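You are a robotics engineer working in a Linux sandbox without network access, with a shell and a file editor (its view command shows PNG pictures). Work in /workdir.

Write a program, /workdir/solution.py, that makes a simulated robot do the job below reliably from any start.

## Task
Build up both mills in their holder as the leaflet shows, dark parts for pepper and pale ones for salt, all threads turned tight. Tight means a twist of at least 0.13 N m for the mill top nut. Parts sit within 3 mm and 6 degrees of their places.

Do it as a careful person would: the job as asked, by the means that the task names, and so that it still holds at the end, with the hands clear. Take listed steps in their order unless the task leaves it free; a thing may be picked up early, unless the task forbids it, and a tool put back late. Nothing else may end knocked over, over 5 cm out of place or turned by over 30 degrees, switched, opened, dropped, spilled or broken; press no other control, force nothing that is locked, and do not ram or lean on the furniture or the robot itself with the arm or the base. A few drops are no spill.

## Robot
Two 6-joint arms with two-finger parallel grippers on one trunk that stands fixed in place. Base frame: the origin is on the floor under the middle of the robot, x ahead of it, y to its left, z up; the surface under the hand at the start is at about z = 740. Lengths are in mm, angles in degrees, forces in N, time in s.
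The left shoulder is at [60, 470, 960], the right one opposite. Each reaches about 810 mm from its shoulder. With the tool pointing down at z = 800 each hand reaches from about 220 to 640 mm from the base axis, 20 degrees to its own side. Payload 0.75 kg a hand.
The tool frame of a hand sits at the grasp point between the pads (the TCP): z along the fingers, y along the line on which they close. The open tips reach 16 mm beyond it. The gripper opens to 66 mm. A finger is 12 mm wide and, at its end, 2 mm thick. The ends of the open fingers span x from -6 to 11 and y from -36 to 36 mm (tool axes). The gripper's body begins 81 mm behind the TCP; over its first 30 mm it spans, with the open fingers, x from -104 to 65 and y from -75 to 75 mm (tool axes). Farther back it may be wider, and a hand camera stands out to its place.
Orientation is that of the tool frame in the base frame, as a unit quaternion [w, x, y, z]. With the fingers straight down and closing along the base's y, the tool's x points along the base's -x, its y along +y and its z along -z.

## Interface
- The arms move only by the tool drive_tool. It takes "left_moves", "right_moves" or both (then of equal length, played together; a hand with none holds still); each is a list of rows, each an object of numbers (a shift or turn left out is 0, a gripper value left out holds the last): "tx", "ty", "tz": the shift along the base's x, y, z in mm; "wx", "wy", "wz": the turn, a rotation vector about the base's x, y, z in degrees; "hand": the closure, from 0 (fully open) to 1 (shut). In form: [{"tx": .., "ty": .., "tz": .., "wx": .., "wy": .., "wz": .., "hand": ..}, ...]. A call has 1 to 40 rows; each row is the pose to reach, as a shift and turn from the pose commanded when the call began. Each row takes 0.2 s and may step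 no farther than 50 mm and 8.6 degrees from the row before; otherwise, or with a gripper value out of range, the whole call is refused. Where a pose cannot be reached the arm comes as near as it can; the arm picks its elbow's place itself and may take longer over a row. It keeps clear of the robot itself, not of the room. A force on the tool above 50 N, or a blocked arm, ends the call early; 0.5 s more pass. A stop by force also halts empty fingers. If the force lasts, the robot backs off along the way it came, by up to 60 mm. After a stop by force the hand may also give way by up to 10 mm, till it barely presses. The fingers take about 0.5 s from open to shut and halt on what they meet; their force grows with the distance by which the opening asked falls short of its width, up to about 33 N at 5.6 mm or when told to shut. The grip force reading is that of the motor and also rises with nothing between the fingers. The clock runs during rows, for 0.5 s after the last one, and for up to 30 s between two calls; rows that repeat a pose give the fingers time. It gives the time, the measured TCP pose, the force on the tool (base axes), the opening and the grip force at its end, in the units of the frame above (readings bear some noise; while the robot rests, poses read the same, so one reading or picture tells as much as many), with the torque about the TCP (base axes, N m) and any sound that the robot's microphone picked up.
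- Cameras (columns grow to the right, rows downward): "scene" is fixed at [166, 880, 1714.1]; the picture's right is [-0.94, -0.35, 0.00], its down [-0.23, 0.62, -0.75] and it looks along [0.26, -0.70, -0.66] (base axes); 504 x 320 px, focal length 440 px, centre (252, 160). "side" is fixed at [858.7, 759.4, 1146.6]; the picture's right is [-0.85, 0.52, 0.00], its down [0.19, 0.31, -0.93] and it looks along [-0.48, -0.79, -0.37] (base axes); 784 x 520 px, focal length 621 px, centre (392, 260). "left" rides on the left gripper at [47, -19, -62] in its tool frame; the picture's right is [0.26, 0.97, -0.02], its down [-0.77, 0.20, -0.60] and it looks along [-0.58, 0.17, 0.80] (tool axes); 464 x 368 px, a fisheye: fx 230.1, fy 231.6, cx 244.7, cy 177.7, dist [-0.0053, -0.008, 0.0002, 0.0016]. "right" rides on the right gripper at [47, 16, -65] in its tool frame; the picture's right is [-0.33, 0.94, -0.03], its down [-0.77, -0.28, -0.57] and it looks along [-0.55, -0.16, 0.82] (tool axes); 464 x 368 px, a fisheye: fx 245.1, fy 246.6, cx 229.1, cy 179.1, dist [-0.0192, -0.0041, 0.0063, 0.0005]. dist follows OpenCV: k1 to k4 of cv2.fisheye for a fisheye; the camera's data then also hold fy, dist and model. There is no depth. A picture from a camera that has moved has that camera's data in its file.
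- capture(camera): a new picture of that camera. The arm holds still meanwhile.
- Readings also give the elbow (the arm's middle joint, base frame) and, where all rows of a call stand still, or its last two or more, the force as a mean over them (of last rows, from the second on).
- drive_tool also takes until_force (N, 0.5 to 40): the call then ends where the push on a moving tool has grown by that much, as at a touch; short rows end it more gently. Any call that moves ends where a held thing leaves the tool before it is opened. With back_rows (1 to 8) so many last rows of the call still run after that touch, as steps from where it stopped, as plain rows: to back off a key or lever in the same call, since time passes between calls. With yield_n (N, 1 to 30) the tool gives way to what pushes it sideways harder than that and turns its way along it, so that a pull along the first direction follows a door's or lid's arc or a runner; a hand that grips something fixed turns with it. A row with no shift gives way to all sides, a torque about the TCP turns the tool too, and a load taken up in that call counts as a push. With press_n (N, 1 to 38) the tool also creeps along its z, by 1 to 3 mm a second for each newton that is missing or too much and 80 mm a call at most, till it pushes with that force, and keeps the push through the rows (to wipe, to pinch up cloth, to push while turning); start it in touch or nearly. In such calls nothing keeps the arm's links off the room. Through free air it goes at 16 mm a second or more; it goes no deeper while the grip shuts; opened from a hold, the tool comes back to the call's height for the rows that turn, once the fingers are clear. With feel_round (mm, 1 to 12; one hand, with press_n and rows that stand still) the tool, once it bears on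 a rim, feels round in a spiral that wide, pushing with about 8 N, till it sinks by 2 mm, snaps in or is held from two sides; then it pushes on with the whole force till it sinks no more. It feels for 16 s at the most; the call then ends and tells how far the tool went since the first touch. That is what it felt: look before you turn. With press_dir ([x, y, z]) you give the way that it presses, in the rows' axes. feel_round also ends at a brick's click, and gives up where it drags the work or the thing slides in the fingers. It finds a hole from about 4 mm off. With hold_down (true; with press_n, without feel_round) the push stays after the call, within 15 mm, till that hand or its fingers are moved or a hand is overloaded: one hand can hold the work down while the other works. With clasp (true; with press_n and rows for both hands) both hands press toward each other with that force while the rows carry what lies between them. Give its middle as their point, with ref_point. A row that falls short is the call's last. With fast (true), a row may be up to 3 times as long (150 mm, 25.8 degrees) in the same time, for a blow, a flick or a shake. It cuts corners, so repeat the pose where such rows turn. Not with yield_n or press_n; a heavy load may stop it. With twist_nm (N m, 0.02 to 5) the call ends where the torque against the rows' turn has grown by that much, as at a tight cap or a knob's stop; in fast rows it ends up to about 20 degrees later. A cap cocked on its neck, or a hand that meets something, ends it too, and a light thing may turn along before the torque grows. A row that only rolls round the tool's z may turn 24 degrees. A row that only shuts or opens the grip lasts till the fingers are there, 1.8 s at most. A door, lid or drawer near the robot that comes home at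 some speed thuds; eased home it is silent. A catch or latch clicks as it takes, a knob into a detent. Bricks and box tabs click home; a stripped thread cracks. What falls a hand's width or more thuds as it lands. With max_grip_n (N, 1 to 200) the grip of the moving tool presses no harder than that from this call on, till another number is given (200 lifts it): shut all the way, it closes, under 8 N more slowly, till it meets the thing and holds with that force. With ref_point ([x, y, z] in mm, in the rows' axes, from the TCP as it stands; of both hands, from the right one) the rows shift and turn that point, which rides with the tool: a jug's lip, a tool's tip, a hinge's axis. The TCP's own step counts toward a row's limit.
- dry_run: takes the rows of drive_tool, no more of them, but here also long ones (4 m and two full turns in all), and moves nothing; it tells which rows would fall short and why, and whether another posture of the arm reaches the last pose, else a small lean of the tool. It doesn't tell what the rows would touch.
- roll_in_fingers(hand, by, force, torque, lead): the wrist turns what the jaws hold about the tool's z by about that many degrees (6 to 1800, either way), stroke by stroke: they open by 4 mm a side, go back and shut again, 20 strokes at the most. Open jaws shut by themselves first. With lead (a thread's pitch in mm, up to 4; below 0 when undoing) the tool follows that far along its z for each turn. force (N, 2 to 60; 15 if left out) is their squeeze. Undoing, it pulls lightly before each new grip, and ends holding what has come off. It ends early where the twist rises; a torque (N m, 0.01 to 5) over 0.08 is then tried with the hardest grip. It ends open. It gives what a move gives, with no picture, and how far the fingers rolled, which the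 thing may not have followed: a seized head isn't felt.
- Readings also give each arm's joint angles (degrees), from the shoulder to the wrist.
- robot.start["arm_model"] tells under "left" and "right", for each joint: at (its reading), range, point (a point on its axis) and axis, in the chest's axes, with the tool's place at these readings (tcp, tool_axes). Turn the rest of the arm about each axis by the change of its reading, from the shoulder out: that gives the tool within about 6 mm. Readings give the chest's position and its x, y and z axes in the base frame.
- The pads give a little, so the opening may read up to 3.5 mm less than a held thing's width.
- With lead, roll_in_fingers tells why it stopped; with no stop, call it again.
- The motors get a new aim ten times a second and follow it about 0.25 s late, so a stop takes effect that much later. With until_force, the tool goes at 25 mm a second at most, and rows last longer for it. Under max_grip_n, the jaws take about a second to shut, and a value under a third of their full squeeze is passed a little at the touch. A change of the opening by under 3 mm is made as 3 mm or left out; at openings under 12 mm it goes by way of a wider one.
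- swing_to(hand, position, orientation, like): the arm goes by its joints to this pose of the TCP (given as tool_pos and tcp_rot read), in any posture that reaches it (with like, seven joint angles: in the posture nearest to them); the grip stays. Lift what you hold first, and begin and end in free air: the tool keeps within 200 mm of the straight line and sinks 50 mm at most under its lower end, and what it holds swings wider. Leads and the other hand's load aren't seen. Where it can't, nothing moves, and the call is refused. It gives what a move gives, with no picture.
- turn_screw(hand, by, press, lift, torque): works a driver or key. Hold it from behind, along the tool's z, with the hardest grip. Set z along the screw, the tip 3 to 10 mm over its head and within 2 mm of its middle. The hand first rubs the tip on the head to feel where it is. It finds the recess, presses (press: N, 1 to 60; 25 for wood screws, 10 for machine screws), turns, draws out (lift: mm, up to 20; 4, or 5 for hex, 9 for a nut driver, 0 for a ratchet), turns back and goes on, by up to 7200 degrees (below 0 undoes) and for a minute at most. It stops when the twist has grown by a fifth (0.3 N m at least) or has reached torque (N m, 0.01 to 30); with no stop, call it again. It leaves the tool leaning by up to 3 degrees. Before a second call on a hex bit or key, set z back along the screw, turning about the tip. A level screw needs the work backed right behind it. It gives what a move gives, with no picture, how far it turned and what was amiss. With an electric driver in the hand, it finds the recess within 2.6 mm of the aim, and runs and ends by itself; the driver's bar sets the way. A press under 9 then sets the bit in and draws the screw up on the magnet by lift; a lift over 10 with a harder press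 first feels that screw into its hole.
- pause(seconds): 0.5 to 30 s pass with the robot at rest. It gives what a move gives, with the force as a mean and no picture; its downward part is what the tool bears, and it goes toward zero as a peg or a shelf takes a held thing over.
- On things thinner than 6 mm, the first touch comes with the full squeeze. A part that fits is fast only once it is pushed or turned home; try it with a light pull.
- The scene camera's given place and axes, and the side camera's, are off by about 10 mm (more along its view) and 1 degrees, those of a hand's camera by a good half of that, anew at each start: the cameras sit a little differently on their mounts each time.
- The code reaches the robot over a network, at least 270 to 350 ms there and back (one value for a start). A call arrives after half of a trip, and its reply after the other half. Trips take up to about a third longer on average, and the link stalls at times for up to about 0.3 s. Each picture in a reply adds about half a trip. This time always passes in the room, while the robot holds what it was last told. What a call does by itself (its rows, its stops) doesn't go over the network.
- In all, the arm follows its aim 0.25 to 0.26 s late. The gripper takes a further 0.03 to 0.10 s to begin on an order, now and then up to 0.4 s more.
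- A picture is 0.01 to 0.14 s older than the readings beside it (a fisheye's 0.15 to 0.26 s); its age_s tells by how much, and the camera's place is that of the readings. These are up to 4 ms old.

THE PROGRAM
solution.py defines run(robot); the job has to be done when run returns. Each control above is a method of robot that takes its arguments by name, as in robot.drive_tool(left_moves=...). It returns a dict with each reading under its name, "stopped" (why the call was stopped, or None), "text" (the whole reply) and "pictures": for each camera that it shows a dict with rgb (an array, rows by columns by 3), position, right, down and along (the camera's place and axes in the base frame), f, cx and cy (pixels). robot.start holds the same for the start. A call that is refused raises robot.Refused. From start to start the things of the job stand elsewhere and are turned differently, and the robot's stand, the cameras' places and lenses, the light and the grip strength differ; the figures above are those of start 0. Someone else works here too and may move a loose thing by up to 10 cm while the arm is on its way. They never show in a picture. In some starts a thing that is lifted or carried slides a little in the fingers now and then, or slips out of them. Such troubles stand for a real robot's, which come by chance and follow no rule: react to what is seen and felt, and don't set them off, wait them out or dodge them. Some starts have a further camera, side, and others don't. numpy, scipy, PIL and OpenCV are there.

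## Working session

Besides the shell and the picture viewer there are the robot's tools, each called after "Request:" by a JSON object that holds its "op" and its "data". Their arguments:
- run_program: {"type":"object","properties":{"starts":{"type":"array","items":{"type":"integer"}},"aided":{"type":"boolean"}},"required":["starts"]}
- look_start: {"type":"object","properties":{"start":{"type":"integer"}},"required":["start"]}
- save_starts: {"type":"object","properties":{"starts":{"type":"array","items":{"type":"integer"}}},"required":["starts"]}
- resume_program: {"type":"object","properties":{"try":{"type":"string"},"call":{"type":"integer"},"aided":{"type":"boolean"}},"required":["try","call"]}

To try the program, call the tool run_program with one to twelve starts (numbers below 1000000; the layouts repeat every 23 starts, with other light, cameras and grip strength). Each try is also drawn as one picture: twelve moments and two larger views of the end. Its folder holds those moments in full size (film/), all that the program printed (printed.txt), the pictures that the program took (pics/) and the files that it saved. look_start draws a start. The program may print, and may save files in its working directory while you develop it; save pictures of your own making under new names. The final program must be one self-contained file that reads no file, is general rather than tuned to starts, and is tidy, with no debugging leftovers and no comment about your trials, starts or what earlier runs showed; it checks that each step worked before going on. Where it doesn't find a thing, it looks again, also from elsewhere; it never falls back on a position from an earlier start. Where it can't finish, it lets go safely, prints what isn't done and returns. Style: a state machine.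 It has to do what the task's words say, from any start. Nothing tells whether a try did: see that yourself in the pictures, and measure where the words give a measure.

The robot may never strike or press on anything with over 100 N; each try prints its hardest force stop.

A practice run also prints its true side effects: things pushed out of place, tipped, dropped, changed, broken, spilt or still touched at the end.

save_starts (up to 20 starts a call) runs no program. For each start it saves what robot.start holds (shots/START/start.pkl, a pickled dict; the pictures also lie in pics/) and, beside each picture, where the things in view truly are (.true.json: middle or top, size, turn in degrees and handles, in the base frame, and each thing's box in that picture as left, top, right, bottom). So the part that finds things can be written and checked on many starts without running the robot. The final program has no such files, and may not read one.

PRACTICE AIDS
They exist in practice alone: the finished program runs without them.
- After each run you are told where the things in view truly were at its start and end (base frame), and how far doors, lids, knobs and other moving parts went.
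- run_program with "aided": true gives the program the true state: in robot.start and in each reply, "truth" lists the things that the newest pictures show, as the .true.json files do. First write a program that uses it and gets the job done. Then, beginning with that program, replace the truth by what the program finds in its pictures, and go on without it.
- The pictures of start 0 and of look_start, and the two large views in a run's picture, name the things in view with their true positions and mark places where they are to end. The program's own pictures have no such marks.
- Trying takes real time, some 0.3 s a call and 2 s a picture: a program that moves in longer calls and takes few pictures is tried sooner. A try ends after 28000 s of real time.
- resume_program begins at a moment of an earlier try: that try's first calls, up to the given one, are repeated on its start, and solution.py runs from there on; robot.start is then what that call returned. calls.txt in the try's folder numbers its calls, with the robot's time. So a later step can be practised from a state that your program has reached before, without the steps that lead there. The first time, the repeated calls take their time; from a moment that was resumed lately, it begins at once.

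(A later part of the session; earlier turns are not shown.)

```bash
cd /workdir; cat src/d_shapes.py src/e_find.py
```

```text
# ------------------------------------------------------------------ shapes

class Turned:
    """A solid of revolution, from its half section: (radius, height) up the outside, then down the bore."""

    def __init__(self, *section):
        self.section = np.array(section, float)
        self.radius, self.height = self.section.max(0)
        self.section[:, 1] -= self.height / 2
        self.sides = np.roll(self.section, -1, 0) - self.section
        self.normals = unit(self.sides)[:, ::-1] * [1, -1]
        self.sharp = (self.normals * np.roll(self.normals, 1, 0)).sum(1) < 0.8
        solid = np.zeros((int(self.height * 8), int(self.radius * 8)), np.uint8)
        cv2.fillPoly(solid, [np.int32(np.array(section) * 8)], 1)
        self.solid = cv2.erode(solid, np.ones((4, 4)))
        i, share = spread_over(np.ceil(norm(self.sides) / 3).astype(int) * (self.normals[:, 0] > -0.1))
        at = self.section[i] + share[:, None] * self.sides[i]
        i, share = spread_over(np.ceil(at[:, 0] * 1.5).astype(int))
        self.skin = heading(360 * share) * at[i, :1] + Z * at[i, 1:]

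    def depth(self, axis):
        """How far it reaches below its middle when its axis points this way."""
        return (self.section @ [norm(axis[:2]), -axis[2]]).max()

    def contour(self, eye, spacing):
        """Points and tangents of the outline and rims that show from the eye, all in the solid's frame."""
        toward, far = bearing(eye), np.hypot(eye[0], eye[1]) + 1e-6
        (r, z), (nr, nz) = self.section.T, self.normals.T
        count = np.ceil(2 * np.pi * r / spacing).astype(int)
        i, share = spread_over(count)
        facing = [nr[k] * (far * np.cos(2 * np.pi * share) - r[i]) + nz[k] * (eye[2] - z[i]) > 0 for k in (i, i - 1)]
        shows = np.where(self.sharp[i], facing[0] | facing[1], facing[0] != facing[1])
        i, out = i[shows], heading(toward + 360 * share[shows])
        points, tangents = [out * r[i, None] + Z * z[i, None]], [out[:, [1, 0, 2]] * [-1, 1, 0]]
        graze = (r - nz * (eye[2] - z) / (nr + 1e-9)) / far
        i, share = spread_over(np.round(norm(self.sides) / spacing).astype(int) * ((abs(graze) < 1) & (nr > 0)))
        at = self.section[i] + share[:, None] * self.sides[i]
        for way in (-1, 1):
            out = heading(toward + way * np.degrees(np.arccos(graze[i])))
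            points.append(out * at[:, :1] + Z * at[:, 1:])
            tangents.append(unit(out * self.sides[i, :1] + Z * self.sides[i, 1:]))
        points, tangents = np.concatenate(points), np.concatenate(tangents)
        shows = ~self.hides(points, eye)
        return points[shows], tangents[shows]

    def hides(self, points, eye):
        way = unit(eye - points)
        reach = np.hypot(self.radius, self.height / 2)
        nearest = -(points * way).sum(1)
        along = np.linspace(np.maximum(nearest - reach, 1), np.maximum(nearest + reach, 1), 24, axis=1)
        ray = points[:, None] + way[:, None] * along[..., None]
        return sample(self.solid, 8 * np.stack([norm(ray[..., :2]), ray[..., 2] + self.height / 2], -1)).any(1)


def spread_over(counts):
    """For so many even samples on each item: the item's number and the share of the way along it."""
    item = np.repeat(np.arange(len(counts)), counts)
    return item, (np.arange(len(item)) - (np.cumsum(counts) - counts)[item] + 0.5) / counts[item]


def along_lines(starts, ends, spacing):
    """Points and tangents on straight edges."""
    i, share = spread_over(np.ceil(norm(ends - starts) / spacing).astype(int))
    return starts[i] + share[:, None] * (ends - starts)[i], unit(ends - starts)[i]


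class Keyed(Turned):
    """A turned solid that is six-sided between two heights: a shaft's foot, or the socket for it."""

    def __init__(self, corner, low, high, *section):
        super().__init__(*section)
        self.corner, self.high = corner, high - self.height / 2
        ring = corner * heading(np.arange(30, 360, 60)) + (low - self.height / 2) * Z
        self.lines = np.r_[ring, ring], np.r_[np.roll(ring, 1, 0), ring + (high - low) * Z]

    def contour(self, eye, spacing):
        points, tangents = super().contour(eye, spacing)
        keep = (norm(points[:, :2]) > self.corner) | (points[:, 2] > self.high + 0.1)
        flats = np.array(along_lines(*self.lines, spacing))
        return np.concatenate([(points[keep], tangents[keep]), flats[:, ~self.hides(flats[0], eye)]], 1)


class HolderShape:
    """The plate with its two cups; the frame's origin is under the plate."""
    radius, height = 111, 28.6
    CUP = Keyed(11.1, 7.1, 7.1, (30.5, 0), (30.5, 14.5), (26.9, 14.5), (25.1, 12.9), (25.1, 7.1), (0, 7.1), (0, 0))
    CUPS = {"pepper": np.array([-52.3, 5.5, 21.35]), "salt": np.array([52.3, 5.5, 21.35])}
    PLATE = np.array([(100, 47.6, 12), (-100, 47.6, 12), (-100, -47.6, 12), (100, -47.6, 12)])

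    def __init__(self):
        self.skin = np.concatenate([self.rim(3)[0]] + [cup + self.CUP.skin for cup in self.CUPS.values()])

    def rim(self, spacing):
        return along_lines(self.PLATE, np.roll(self.PLATE, 1, 0), spacing)

    def contour(self, eye, spacing):
        pieces = [self.rim(spacing)]
        for cup in self.CUPS.values():
            points, tangents = self.CUP.contour(eye - cup, spacing)
            pieces.append((points + cup, tangents))
        points, tangents = np.concatenate(pieces, 1)
        shows = ~self.hides(points, eye)
        return points[shows], tangents[shows]

    def hides(self, points, eye):
        return np.any([self.CUP.hides(points - cup, eye - cup) for cup in self.CUPS.values()], 0)


SHAPES = {
    "holder": HolderShape(),
    "cup": HolderShape.CUP,
    "shaft": Keyed(10.5, 0, 6.8, (0, 0), (9.3, 0), (9.3, 6.8), (12.2, 6.8), (5.8, 20.6), (2.6, 20.6),
                   (2.6, 150.9), (0, 150.9)),
    "ring": Turned((16.5, 0), (16.5, 13), (16, 15.2), (8.8, 15.2), (14.2, 0)),
    "spring": Turned((5.5, 0), (5.5, 26.5), (4, 26.5), (4, 0)),
    "body": Turned((23.7, 0), (23.9, 22), (21, 45), (21, 60), (23.8, 85), (23.4, 100),
                   (19.5, 100), (19.2, 94), (14.1, 94), (14.1, 20), (17.3, 16), (17.9, 0)),
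    "guide": Turned((17.8, 0.3), (17.8, 4.7), (8.2, 4.7), (8.2, 14), (7.4, 16.2), (3.1, 16.2), (3.1, 1.6), (4.6, 0)),
    "head": Turned((22.8, 0), (23.4, 7), (23.4, 16), (23, 22), (20.4, 29.2), (3.3, 34.3), (3.3, 18), (9, 13), (9.3, 0)),
    "nut": Turned((6.5, 0), (11.9, 5), (11.9, 12.5), (9.5, 16.7), (7.2, 17.6), (0, 17.6), (0, 10), (2.5, 10),
                  (2.5, 1.5), (4, 0)),
    "post": Turned((0, 0), (6, 0), (6, 230), (0, 230)),
}
DRUMS = {"shaft": [(12, 22), (2.5, 150.9)], "guide": [(17.8, 4.7), (8.2, 16.2)]}


def outside(excess):
    """Distance from a box, given how far a point lies beyond each pair of its faces."""
    return norm(np.maximum(excess, 0)) + np.minimum(excess.max(-1), 0)


class Thing:
    """Something that was seen: its middle, its axes and how well the pictures bear it out."""

    def __init__(self, kind, middle, axes, scale):
        self.kind, self.shape, self.scale = kind, SHAPES[kind], scale
        self.middle, self.axes = np.array(middle, float), axes
        self.shade, self.margin = None, 0.0
        self.buried = 13 if kind == "shaft" else -np.inf

    @property
    def axis(self):
        return self.axes[:, 2]

    @property
    def tilt(self):
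        return angle(self.axis, Z)

    @property
    def floor(self):
        return self.middle[2] - self.scale * self.shape.depth(self.axis)

    def at(self, height):
        """The point of its axis that lies so far over its base."""
        return self.world((height - self.shape.height / 2) * Z)

    def distance(self, points):
        """How far points are from its outside; below zero within."""
        local = self.local(points)
        if self.kind == "holder":
            parts = [outside(abs(local - 6 * Z) - [100, 47.6, 6.5])]
            drums = [(local - cup + 7.25 * Z, 30.5, 14.5) for cup in self.shape.CUPS.values()]
        else:
            parts, local = [], local + self.shape.height / 2 * Z
            drums = [(local, *drum) for drum in DRUMS.get(self.kind, [(self.shape.radius, self.shape.height)])]
        parts += [outside(np.stack([norm(p[..., :2]) - r, abs(p[..., 2] - h / 2) - h / 2], -1)) for p, r, h in drums]
        return self.scale * np.min(parts, 0)

    def moved(self, point, axes):
        """A copy, taken from the frame with this pose into the frame around it."""
        other = copy.copy(self)
        other.middle, other.axes = point + axes @ self.middle, axes @ self.axes
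        return other

    def local(self, points):
        return (points - self.middle) @ self.axes / self.scale

    def world(self, points):
        return self.middle + self.scale * points @ self.axes.T

    def colour(self, views):
        """The median colour of its skin in the views, against the table's wood; of a shaft, that of its cone."""
        skin = self.shape.skin
        if self.kind == "shaft":
            skin = skin[(abs(skin[:, 2] + 57) < 4) & (norm(skin[:, :2]) > 4)]
        seen = [np.zeros((1, 3))]
        for view in views:
            points = self.world(skin[~self.shape.hides(skin, self.local(view.eye))])
            seen.append(view.colours(view.project(points[view.sees(points)])))
        return np.median(np.concatenate(seen), 0)

    def edges(self, view, spacing, others=()):
        """Its edges in a view: points, pixels, normals, and how the edges shift as the points move."""
        points, tangents = self.shape.contour(self.local(view.eye), spacing * norm(view.eye - self.middle) / 240)
        points, tangents = self.world(points), tangents @ self.axes.T
        shows = view.sees(points) & (self.local(points)[:, 2] > self.buried - self.shape.height / 2)
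        for other in others:
            shows &= ~other.shape.hides(other.local(points), other.local(view.eye))
        points, tangents = points[shows], tangents[shows]
        across = unit(np.cross(points - view.eye, tangents))
        uv, ahead, aside = view.project(np.stack([points, points + 0.1 * tangents, points + 0.1 * across]))
        normal = unit(ahead - uv)[:, ::-1] * [1, -1]
        return points, uv, normal, across * 10 * ((aside - uv) * normal).sum(1)[:, None]


def edge_peaks(view, uv, normal, reach):
    """Edges on either side of expected ones: their offsets in pixels and their weights from 0 to 1."""
    steps = np.arange(-reach - 1, reach + 2)
    across, along = view.edge_strength(uv[:, None] + steps[:, None] * normal[:, None], normal[:, None])
    before, here, after = across[:, :-2], across[:, 1:-1], across[:, 2:]
    offset = steps[1:-1] + np.clip(0.5 * (after - before) / np.maximum(2 * here - before - after, 1e-3), -0.5, 0.5)
    strength = np.maximum(here - 1.5 * along[:, 1:-1], 0) ** 2 * (here > before) * (here >= after)
    return offset, strength / (strength + 9)


def fit(thing, views, shift=10.0, tilt=10.0, stretch=0.0, spin=0.0, blurs=(4, 2, 1, 0.6), others=(), pivot=None):
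    """Move the thing till its edges lie on those in the views.

    shift (mm, along its own axes), tilt and spin (degrees) and stretch tell how far it may be off;
    pivot is the height on its axis that it tilts about.
    """
    spread = np.r_[np.ones(3) * shift, np.radians([tilt, tilt, spin]), stretch] + 1e-6
    total = np.zeros(7)
    pivot = thing.shape.height / 2 if pivot is None else pivot
    for blur in blurs:
        rows, peaks = [], []
        for view in views:
            points, uv, normal, gain = thing.edges(view, max(2, blur), others)
            arm = points - thing.at(pivot)
            rows.append(np.c_[gain @ thing.axes, np.cross(arm, gain) @ thing.axes, (arm * gain).sum(1)])
            peaks.append(edge_peaks(view, uv, normal, max(5, int(2.5 * blur + 1))))
        slope, (offset, weight) = np.concatenate(rows), np.concatenate(peaks, 1)
        change = np.zeros(7)
        for _ in range(8):
            near = weight * np.exp(-0.5 * ((offset - (slope @ change)[:, None]) / blur) ** 2)
            share = near / (near.sum(1, keepdims=True) + 0.3) / blur ** 2 / 6
            information = slope.T * share.sum(1) @ slope + np.diag(spread ** -2.0)
            change = np.linalg.solve(information, slope.T @ (share * offset).sum(1) - total / spread ** 2)
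        total += change
        place = thing.at(pivot) + thing.axes @ change[:3]
        thing.axes = thing.axes @ turn(np.degrees(change[3:6]))
        thing.middle = thing.middle + place - thing.at(pivot)
        thing.scale *= 1 + change[6]
    thing.margin = (near.sum() - weight.mean(1).sum() * 2.5 * blur) / (len(near) + 10)
    return thing


# ---------------------------------------------------------- finding things

class EdgeVolume:
    """The views' edges averaged on a stack of levels: only at its true height does an edge stay sharp."""
    PITCH, RISE, LEVELS = 1.5, 3.0, 44

    def __init__(self, views, table):
        self.table, self.points = table, floor_grid(table, self.PITCH)
        size = self.points.shape[1::-1]
        total = np.zeros((self.LEVELS,) + size[::-1] + (4,), np.float32)
        for view in views:
            high = view.eye[2] - table
            half = int(1.4 * high / self.PITCH)
            rays = np.dstack([*np.indices((2 * half + 1,) * 2) - half, np.full((2 * half + 1,) * 2, -high / self.PITCH)])
            uv = view.project(view.eye + rays)
            flat = sample(view.tones(), uv)
            slope = cv2.Scharr(flat, -1, 0, 1, scale=1 / 32) + 1j * cv2.Scharr(flat, -1, 1, 0, scale=1 / 32)
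            edge = -(slope ** 2).mean(2) / ((abs(slope) ** 2).mean(2) + 25)
            upright = (edge * np.exp(-2j * np.radians(bearing(rays)))).real
            weight = sample(view.clear, uv) * np.clip(-5 * unit(rays)[..., 2] - 2.9, 0, 1)
            layers = np.float32(np.dstack([edge.real, edge.imag, upright, np.ones_like(upright)]) * weight[..., None])
            x, y, _ = (view.eye - self.points[0, 0]) / self.PITCH
            for level in range(min(self.LEVELS, int(0.7 * high / self.RISE))):
                k = 1 - level * self.RISE / high
                total[level] += cv2.warpAffine(layers, np.array([[k, 0, y - k * half], [0, k, x - k * half]]), size)
        total[..., :3] /= total[..., 3:] + 1
        self.level_edges = np.ascontiguousarray(np.moveaxis(total[..., :2], -1, 1))
        self.upright_edges = cv2.GaussianBlur(np.sort(total[12:, ..., 2], 0)[:20].mean(0), (0, 0), 1.2)

    def peaks(self, score, most):
        peak = score == cv2.dilate(score, np.ones((13, 13)))
        return np.argwhere(peak)[np.argsort(-score[peak])[:most]]

    def rods(self, most):
        return [self.points[i, j] for i, j in self.peaks(self.upright_edges, most)]

    def search(self, shape, scale, poses, most):
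        """The likeliest (middle, axes) of a shape that may lie in any of these (height, axes)."""
        rows, columns = self.points.shape[:2]
        best, which = np.zeros((rows, columns), np.float32), np.zeros((rows, columns), int)
        for number, (height, axes) in enumerate(poses):
            points, tangents = np.concatenate([shape.contour((300 * Z + 110 * heading(a)) @ axes, 4 + shape.radius / 2)
                                               for a in (0, 120, 240)], 1) @ axes.T
            cells = np.round((scale * points + height * Z) / [self.PITCH, self.PITCH, self.RISE]).astype(int)
            score = np.zeros_like(best)
            for (i, j, level), way in zip(cells, (tangents[:, 0] + 1j * tangents[:, 1]) ** 2 / len(cells)):
                cos, sin = self.level_edges[np.clip(level, 0, self.LEVELS - 1), :,
                                            max(i, 0):rows + min(i, 0), max(j, 0):columns + min(j, 0)]
                score[max(-i, 0):rows - max(i, 0), max(-j, 0):columns - max(j, 0)] += cv2.addWeighted(
                    cos, way.real, sin, way.imag, 0)
            which[score > best] = number
            best = np.maximum(best, score)
        return [(self.points[i, j] + poses[which[i, j]][0] * Z, poses[which[i, j]][1]) for i, j in self.peaks(best, most)]


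def nearest_views(views, point, most=8):
    return sorted((view for view in views if view.sees(point) and norm(view.eye - point) < 480),
                  key=lambda view: norm(view.eye - point))[:most]


def find_holder(volume, views):
    """The holder, from a pair of its cups; its size gives the size of all parts."""
    cups = [middle for middle, _ in volume.search(HolderShape.CUP, 1.01, [(21.5, np.eye(3))], 5)]
    found = []
    for pepper, salt in itertools.permutations(cups, 2):
        scale, axes = norm(salt - pepper) / 104.6, turn(bearing(salt - pepper) * Z)
        holder = Thing("holder", (pepper + salt) / 2 - axes @ [0, 5.5, 21.5], axes, scale)
        near = nearest_views(views, holder.middle, 14)
        if 0.9 < scale < 1.12 and near:
            found.append(fit(holder, near, 3, 0, stretch=0.02, spin=2))
    return max((holder for holder in found if holder.margin > 0.15), key=lambda holder: holder.margin, default=None)


# The edge margin that a well seen part of each kind has.
TYPICAL = {"shaft": 0.28, "ring": 0.33, "spring": 0.22, "body": 0.24, "guide": 0.3, "head": 0.42, "nut": 0.36}


def judge(thing, views, table):
    """How sure a fitted part is, about 1 at best; it also gets its shade."""
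    light, warm, green = thing.colour(views)
    if thing.kind in SHADED:
        thing.shade = "salt" if light > {"ring": -0.06, "head": -0.38}.get(thing.kind, -0.3) else "pepper"
    sure = thing.margin / TYPICAL[thing.kind] * min(1, 0.4 + 0.15 * len(views))
    if (warm + green > -0.04) != (thing.kind == "guide") and thing.kind not in ("body", "head"):
        sure *= 0.4
    if thing.kind == "shaft":
        longer = thing.moved(45 * thing.axis, np.eye(3))
        longer.buried = 112
        sure -= 2 * max(0, fit(longer, views, 0, 0, blurs=(0.6,)).margin)
    afloat = max(0, abs(thing.floor - table - 4) - (12 if thing.tilt > 40 else 6.5))
    return sure - 0.1 * afloat - 0.004 * max(0, thing.middle[0] - 720) - 0.1 * (thing.tilt > 40)


def candidates(volume, views, kind, scale, fallen):
    """Fitted guesses at parts of one kind, standing or else lying any way."""
    shape = SHAPES[kind]
    ways = [np.eye(3)]
    if fallen:
        tilts = {"shaft": [94], "body": [72, 90, 108], "guide": [20, 128], "head": [20, 90, 165]}.get(kind, [20, 90])
        ways = [turn(tilt * heading(a)) for tilt in tilts for a in np.arange(0, 360, min(30, 500 / shape.height))]
        ways.append(turn(180 * X))
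    if kind == "shaft" and not fallen:
        guesses = [(foot + (base + 75.5) * scale * Z, ways[0]) for foot in volume.rods(12) for base in (0, 7.7)]
    else:
        poses = [(scale * shape.depth(axes[:, 2]) + base, axes) for axes in ways for base in (0, 4, 8)]
        guesses = volume.search(shape, scale, poses, 25 if shape.radius < 12 else 12)
    if fallen:
        guesses += [(middle, axes @ turn(180 * X)) for middle, axes in guesses]
    for middle, axes in guesses:
        near = nearest_views(views, middle)
        if len(near) > 1:
            tilt = 12 if fallen or kind in ("ring", "guide", "head") else 3
            thing = fit(Thing(kind, middle, axes, scale), near, 4, tilt, blurs=(3, 2, 1.4, 1, 0.6))
            yield judge(thing, near, volume.table), thing


def overlap(a, b):
    return min(a.distance(b.world(b.shape.skin)).min(), a.distance(b.middle)) < -4


def find_parts(volume, views, wanted, known):
    """The parts (kind, shade) that are wanted, as far as they are seen beside the known things."""
    pool, doubtful = [], wanted
    for fallen in (False, True):
        for kind in {kind for kind, _ in doubtful}:
            pool += candidates(volume, views, kind, known[0].scale, fallen)
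        found, missing, doubtful = [], list(wanted), list(wanted)
        for sure, thing in sorted(pool, key=lambda entry: -entry[0]):
            name = thing.kind, thing.shade
            if sure > 0.3 and name in missing and not any(overlap(other, thing) for other in known + found):
                thing.sure = sure
                found.append(thing)
                missing.remove(name)
                if sure > 0.6:
                    doubtful.remove(name)
    return found


def find_boards(views, table):
    """Points of the table that something greyer than wood covers."""
    points = floor_grid(table + 4, 8)
    red = np.ma.array([view.colours(view.project(points)) @ [0, 0.5, -1] for view in views],
                      mask=[~view.sees(points) | (norm(points - view.eye) > 480) for view in views])
    red = np.ma.median(red, 0).filled(0)
    board, wood = np.percentile(red[:65, 20:-15], [5, 60])
    return points[cv2.morphologyEx(np.uint8(red < 0.6 * board + 0.4 * wood), cv2.MORPH_OPEN, np.ones((3, 3))) > 0]


def best_fit(guesses, views, *spread, **options):
    return max((fit(copy.copy(guess), views, *spread, **options) for guess in guesses), key=lambda thing: thing.margin)
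```

```bash
cd /workdir; cat src/f_arm.py src/g_plan.py
```

```text
# -------------------------------------------------------------------- arms

class Trouble(Exception):
    """A step didn't work out; the state machine looks again and retries."""


class Arm:
    """Drives one arm along joint paths and keeps track of what it was last told."""

    def __init__(self, robot, side):
        self.robot, self.side, self.chain = robot, side, Chain(side)
        self.mount = read_mount(robot.start, robot.start["pictures"][side], side)
        # How far each joint comes to rest from its command, after falling and after rising.
        self.lag = np.array([[0.15, 1.8, 0.8, 0.2, 0.2, 0.2], [-0.1, 0.3, 0.25, -0.15, -0.15, -0.15]])
        self.home = self.chain.solve(np.array([280, -370 * self.chain.sign, 1000]), attitude(25 * self.chain.sign, 0))
        self.note(robot.start)
        self.command = self.q

    def note(self, reply):
        self.reply = reply
        self.q = self.chain.inverse(*read_pose(reply, self.side))
        self.gap = reply[self.side + "_finger_gap"]

    @property
    def pose(self):
        return self.chain.pose(self.q)

    def where(self, local):
        point, axes = self.pose
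        return point + axes @ local

    def rise(self, height):
        """Go up to this height by an absolute order, so that the command is known again."""
        point, axes = self.pose
        self.command = self.chain.within_reach(np.r_[point[:2], max(point[2], height)], axes)
        point, axes = self.chain.forward(self.command)
        x, y, z, w = Rotation.from_matrix(axes).as_quat().tolist()
        self.note(self.robot.swing_to(hand=self.side, position=point.tolist(), orientation=[w, x, y, z],
                                      like=np.insert(self.command, 2, 0).tolist()))

    def drive(self, path, gap=None, **options):
        """Command a list of joint angles, one for each row."""
        for first in range(0, len(path), 20):
            point, axes = self.chain.forward(self.command)
            rows = []
            for q in path[first:first + 20]:
                to_point, to_axes = self.chain.forward(q)
                shift = np.r_[to_point - point, turn_vector(to_axes @ axes.T)].round(4).tolist()
                rows.append(dict(zip(("tx", "ty", "tz", "wx", "wy", "wz"), shift)))
                if gap is not None:
                    rows[-1]["hand"] = float(np.clip(1 - gap / 66, 0, 1))
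            self.note(self.robot.drive_tool(**{self.side + "_moves": rows}, **options))
            self.command = q
            if self.reply["stopped"] or "out of reach" in self.reply["text"]:
                self.command = self.q - self.lag.mean(0)
                raise Trouble(self.reply["stopped"] or "a pose was out of reach")

    def follow(self, waypoints, gap=None, step=30, resting=False):
        """Pass through joint waypoints, allowing for friction; a resting hand keeps bearing on what is under it."""
        path, last = [self.command], self.q
        for q in waypoints:
            rising = np.clip(0.5 + 2 * (q - last), resting, 1)
            path += self.chain.between(path[-1], q - (self.lag * [1 - rising, rising]).sum(0), step, 7.8)
            last = q
        self.drive(path[1:] + path[-1:], gap)

    def straight(self, point, axes, step=20):
        start = self.pose[0]
        points = np.linspace(start, point, int(norm(point - start) / step) + 3)[1:]
        self.follow([self.chain.within_reach(p, axes, 604) for p in points])

    def nudge(self, *shifts):
        """Shift the command, a row for each shift."""
        point, axes = self.chain.forward(self.command)
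        self.drive([self.chain.inverse(point + shift, axes) for shift in shifts])

    def advance(self, local, goal, way, stops):
        """Bring a point of the tool along a line to the goal, correcting at stops so far before it.

        Returns False as soon as something holds it back.
        """
        ahead = (goal - self.where(local)) @ way
        for stop in stops:
            error = goal - ahead * way - self.where(local)
            shift = (ahead - stop) * way + error * np.clip(norm(error) / 3, 0.5, 0.9)
            self.nudge(*np.linspace(0, shift, int(norm(shift) / 6) + 2)[1:])
            ahead = stop
            if (goal - self.where(local)) @ way > stop + 3.2:
                return False
        return True

    def fingers(self, gap):
        self.drive([self.command] * 2, gap)

    def look(self):
        picture = self.robot.capture(camera=self.side)["pictures"][self.side]
        return View(picture, self.chain, self.mount, self.gap)


# ---------------------------------------------------------------- planning

# Boxes round a finger (y from its pad) and round the gripper's body and cameras: x, y and z, from and to.
FINGER_BOXES = np.reshape([(-4, 10, 0, 6, 4, 15.5), (-10, 16, 1, 13, -15, 4),
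                           (-17, 22, 3, 20, -35, -15), (-22, 32, 3, 27, -81, -35)], (-1, 3, 2))
BODY_BOXES = np.reshape([(-35, 40, -80, 80, -115, -78), (-45, 45, -45, 45, -240, -110),
                         (-108, -30, -30, 30, -145, -88), (32, 70, -42, 42, -115, -54)], (-1, 3, 2))
CORNERS = np.array(list(itertools.product((0, 1), repeat=3)))
TIPS = np.array([3, 0, 15.5])
TOWING_GAP = 32

# For each kind of part: the heights at which it may be pinched, with its width there, and the best pitch.
PINCHES = {"shaft": ({42: 5, 58: 5}, 42), "ring": ({9: 33}, 25), "spring": ({17: 11}, 30),
           "body": ({86: 47, 52: 42}, 10), "guide": ({11: 16.4}, 10), "head": ({15: 46.8}, 10), "nut": ({10: 23.6}, 0)}
# How high each part's base sits over the floor of the cup's socket.
SEATS = {"shaft": 0, "ring": 7, "spring": 22, "body": 7, "guide": 101, "head": 107, "nut": 141.3}


class Grip:
    """A way to hold a part; `part` is that part in the tool frame."""

    def __init__(self, thing, height, pitch):
        self.height, self.pitch = height, pitch
        self.width = PINCHES[thing.kind][0][height] * thing.scale
        self.open = min(66, self.width + 20)
        self.part = Thing(thing.kind, [0, 0, 0], attitude(0, pitch).T, thing.scale)
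        self.part.middle = [3 if pitch else 0, 0, 12] - self.part.at(height)
        self.part.shade, self.part.buried = thing.shade, -np.inf

    def tool(self, middle, axes):
        """The tool's pose when the part has this one."""
        axes = axes @ self.part.axes.T
        return middle - axes @ self.part.middle, axes


class Room:
    """All that a hand must keep clear of: the things, the table, the robot's stand, the leaflet and the wall."""

    def __init__(self, table, things, farthest=0):
        self.table, self.back = table, max(650, farthest + 30)
        self.points = np.concatenate([t.world(t.shape.skin[::1 + len(t.shape.skin) // 150]) for t in things])

    def clearance(self, chain, point, axes, gap, held=None):
        boxes = np.r_[FINGER_BOXES + gap / 2 * Y[:, None], BODY_BOXES]
        corners = boxes[:, np.arange(3), CORNERS]
        x, y, z = np.moveaxis(point + np.stack([corners, corners * [1, -1, 1]], 1) @ axes.T - self.table * Z, -1, 0)
        free = [8 + z[0].min() * 2, z[1:4].min(), z[4:].min() - 6, (self.back + 0.6 * z - x).min(), 600 + y.min(),
                np.maximum(x - 210, z - 90).min(), np.hypot(x - 40, y).min() - 80]
        wrist = point - chain.HAND * axes[:, 2]
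        way = unit(chain.shoulder - wrist)
        free.append(norm(self.points - wrist - np.outer(np.maximum((self.points - wrist) @ way, 0), way)).min() - 45)
        local = (self.points - point) @ axes
        local = local[norm(local + 50 * Z) < 200]
        if held:
            free += [held.distance(local).min(initial=99), held.moved(point, axes).floor - self.table - 20]
        local[:, 1] = abs(local[:, 1])
        free.append(outside(abs(local[:, None] - boxes.mean(2)) - np.ptp(boxes, axis=2) / 2).min(initial=99))
        return min(free)

    def ease(self, chain, poses, gap):
        """How comfortable the worst of these tool poses is, up to 1; not above 0 where one can't be had."""
        slack = min(chain.slack(chain.solve(*pose)) for pose in poses) / 12
        if slack <= 0:
            return slack
        return min(1, slack, min(self.clearance(chain, *pose, gap) for pose in poses) / 10)

    def route(self, chain, start, end, gap, held, random):
        """A clear joint path. An empty hand goes high; a part that is held upright stays so."""
        ends = [chain.pose(start), chain.pose(end)]
        need = min([16] + [self.clearance(chain, *pose, gap, held) - 2 for pose in ends])
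        level = held and all(angle(axes @ held.axis, Z) < 25 for _, axes in ends)
        high = 0 if held or abs(end - start).max() < 15 else self.table + 210
        for size in np.linspace(0, 1, 120):
            stops = [start]
            for point, axes in ends:
                point = np.r_[point[:2], max(point[2], high)] + size * (random.normal(0, 50, 3) + random.uniform(0, 300) * Z)
                stops.append(chain.within_reach(point, axes))
            path = [q for a, b in zip(stops, stops[1:] + [end]) for q in chain.between(a, b, 20, 7)]
            poses = [chain.pose(q) for q in path]
            if level:
                poses[:-1] = [(point, turn_onto(axes @ held.axis, Z) @ axes) for point, axes in poses[:-1]]
                path = [chain.solve(*pose) for pose in poses]
            if (abs(np.diff([start] + path, axis=0)).max() < 40 and min(map(chain.slack, path)) > (-8 if level else -14)
                    and all(self.clearance(chain, *pose, gap, held) > need for pose in poses)):
                return path
        raise Trouble("no clear way for the hand")


def spins(axis, step=15, first=0):
    """Axes of a round part that has this axis, all the way round."""
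    upright = turn(bearing(axis) * Z) @ turn(angle(axis, Z) * Y)
    return [upright @ turn((first + a) * Z) for a in range(0, 360, step)]


def ways_to_pick(room, chain, grip, thing):
    """(ease, tool pose) of the ways in which this arm gets this grip."""
    for axes in spins(thing.axis):
        point, axes = grip.tool(thing.middle, axes)
        if abs(axes[2, 1]) < 0.3 and axes[2, 2] < -0.4:
            ease = room.ease(chain, [(point, axes), (point - 40 * axes[:, 2], axes), (point + 20 * Z, axes)], grip.open)
            if ease > 0:
                yield ease, (point, axes)


def ways_to_put(room, chain, grip, seat, entry, choices):
    """(ease, part's axes, drop) of the ways to bring the part down to its seat from `entry` above it."""
    drops = range(6, 70, 12) if entry > 100 and seat.kind in ("ring", "spring") else [0]
    for axes in choices:
        point, tool = grip.tool(seat.middle, axes)
        above = room.ease(chain, [(point + (entry + 12) * Z, tool)], grip.width)
        for drop in drops if above > 0 else []:
            ease = 2 * room.ease(chain, [(point + drop * Z, tool)], grip.width + 8)
            if ease > 0:
                yield min(above, ease) - drop / 150, axes, drop
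                break


def grips(thing):
    pitches = range(-90, 91, 10) if thing.tilt > 40 else [-30, -15, 0, 10, 20, 30, 36, 42]
    if thing.kind == "shaft":
        pitches = range(30, 91 if thing.tilt > 40 else 61, 6)
    return [Grip(thing, height, pitch) for height in PINCHES[thing.kind][0] for pitch in pitches]


def best_transfer(room, arms, thing, seat, entry, choices, random):
    """The best (score, arm, grip, tool pose) to take a part so that it can be put on this seat."""
    heights, pitch = PINCHES[thing.kind]
    best = (-np.inf,)
    liked = [(random.normal(0, 0.03) - abs(grip.pitch - pitch) / 100 - 0.2 * list(heights).index(grip.height), arm, grip)
             for arm in arms for grip in choices]
    for liking, arm, grip in sorted(liked, key=lambda entry: -entry[0]):
        picks = list(ways_to_pick(room, arm.chain, grip, thing)) if liking + 2 > best[0] else []
        puts = list(ways_to_put(room, arm.chain, grip, seat, entry, spins(seat.axis, 20))) if picks else []
        if puts:
            ease, pose = max(picks, key=lambda pick: pick[0] + random.normal(0, 0.03))
            best = max(best, (liking + ease + max(put[0] for put in puts), arm, grip, pose), key=lambda entry: entry[0])
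    return best


def reach_needed(holder, chains, nuts):
    """How far the arms must reach, fingers down, to put each nut on a mill; both also serve both mills, pitched."""
    cups = [holder.world(cup) for cup in HolderShape.CUPS.values()]
    shoulders = [min((chain.shoulder for chain in chains), key=lambda at: norm(at - nut.middle)) for nut in nuts]
    for_nuts = min(max([0] + [norm((a - b)[:2]) for a, b in zip(shoulders, order)]) for order in (cups, cups[::-1]))
    return max([for_nuts] + [norm((chain.shoulder - cup)[:2]) - 60 for chain in chains for cup in cups])


def towed(holder, path):
    """The holder's poses as a point of it is drawn along the path: it swings in behind, like a cart."""
    for a, b in zip(path, path[1:]):
        swing = turn(-np.degrees(np.cross(heading(bearing(holder.middle - a)), b - a)[2] / 90) * Z)
        holder = holder.moved(b - swing @ a, swing)
        yield holder


def towing_pose(chain, tips):
    """The most upright tool pose that has the fingertips at this point."""
    for pitch in range(0, 39, 3):
        axes = attitude(bearing(tips - chain.shoulder), pitch)
        if chain.slack(chain.solve(tips - axes @ TIPS, axes)) > 12:
            break
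    return tips - axes @ TIPS, axes


def best_tow(room, arms, holder, boards, nuts, random):
    """The (arm, path of the fingertips) that draws the holder by one cup to where both arms work with ease."""
    obstacles = np.r_[boards, room.points]
    obstacles = obstacles[(holder.distance(obstacles) > 6) & (abs(obstacles[:, 1] - holder.middle[1]) < 330)]
    tows = []
    for cup in list(HolderShape.CUPS.values()) * 150:
        start = holder.world(cup - Z)
        end = np.array([random.uniform(250, 330), random.normal(0, 50), start[2]])
        bend = (start + end) / 2 + random.normal(0, [30, 40, 0])
        path = [(1 - t) ** 2 * start + 2 * t * (1 - t) * bend + t ** 2 * end for t in np.linspace(0, 1, 13)]
        poses = list(towed(holder, path))
        cost = (max(535, reach_needed(poses[-1], [arm.chain for arm in arms], nuts))
                + 2 * max(0, 205 - poses[-1].world(HolderShape.PLATE)[:, 0].min())
                + 0.2 * norm(turn_vector(poses[-1].axes @ holder.axes.T))
                + sum(max(0, 14 - pose.distance(obstacles).min(initial=99)) for pose in poses))
        tows += [(cost + 0.1 * norm(start - arm.chain.shoulder), arm, path) for arm in arms]
    for _, arm, path in sorted(tows, key=lambda tow: tow[0]):
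        if room.ease(arm.chain, [towing_pose(arm.chain, point) for point in path], TOWING_GAP) > 0.3:
            return arm, path
    raise Trouble("no way to draw the holder nearer")
```

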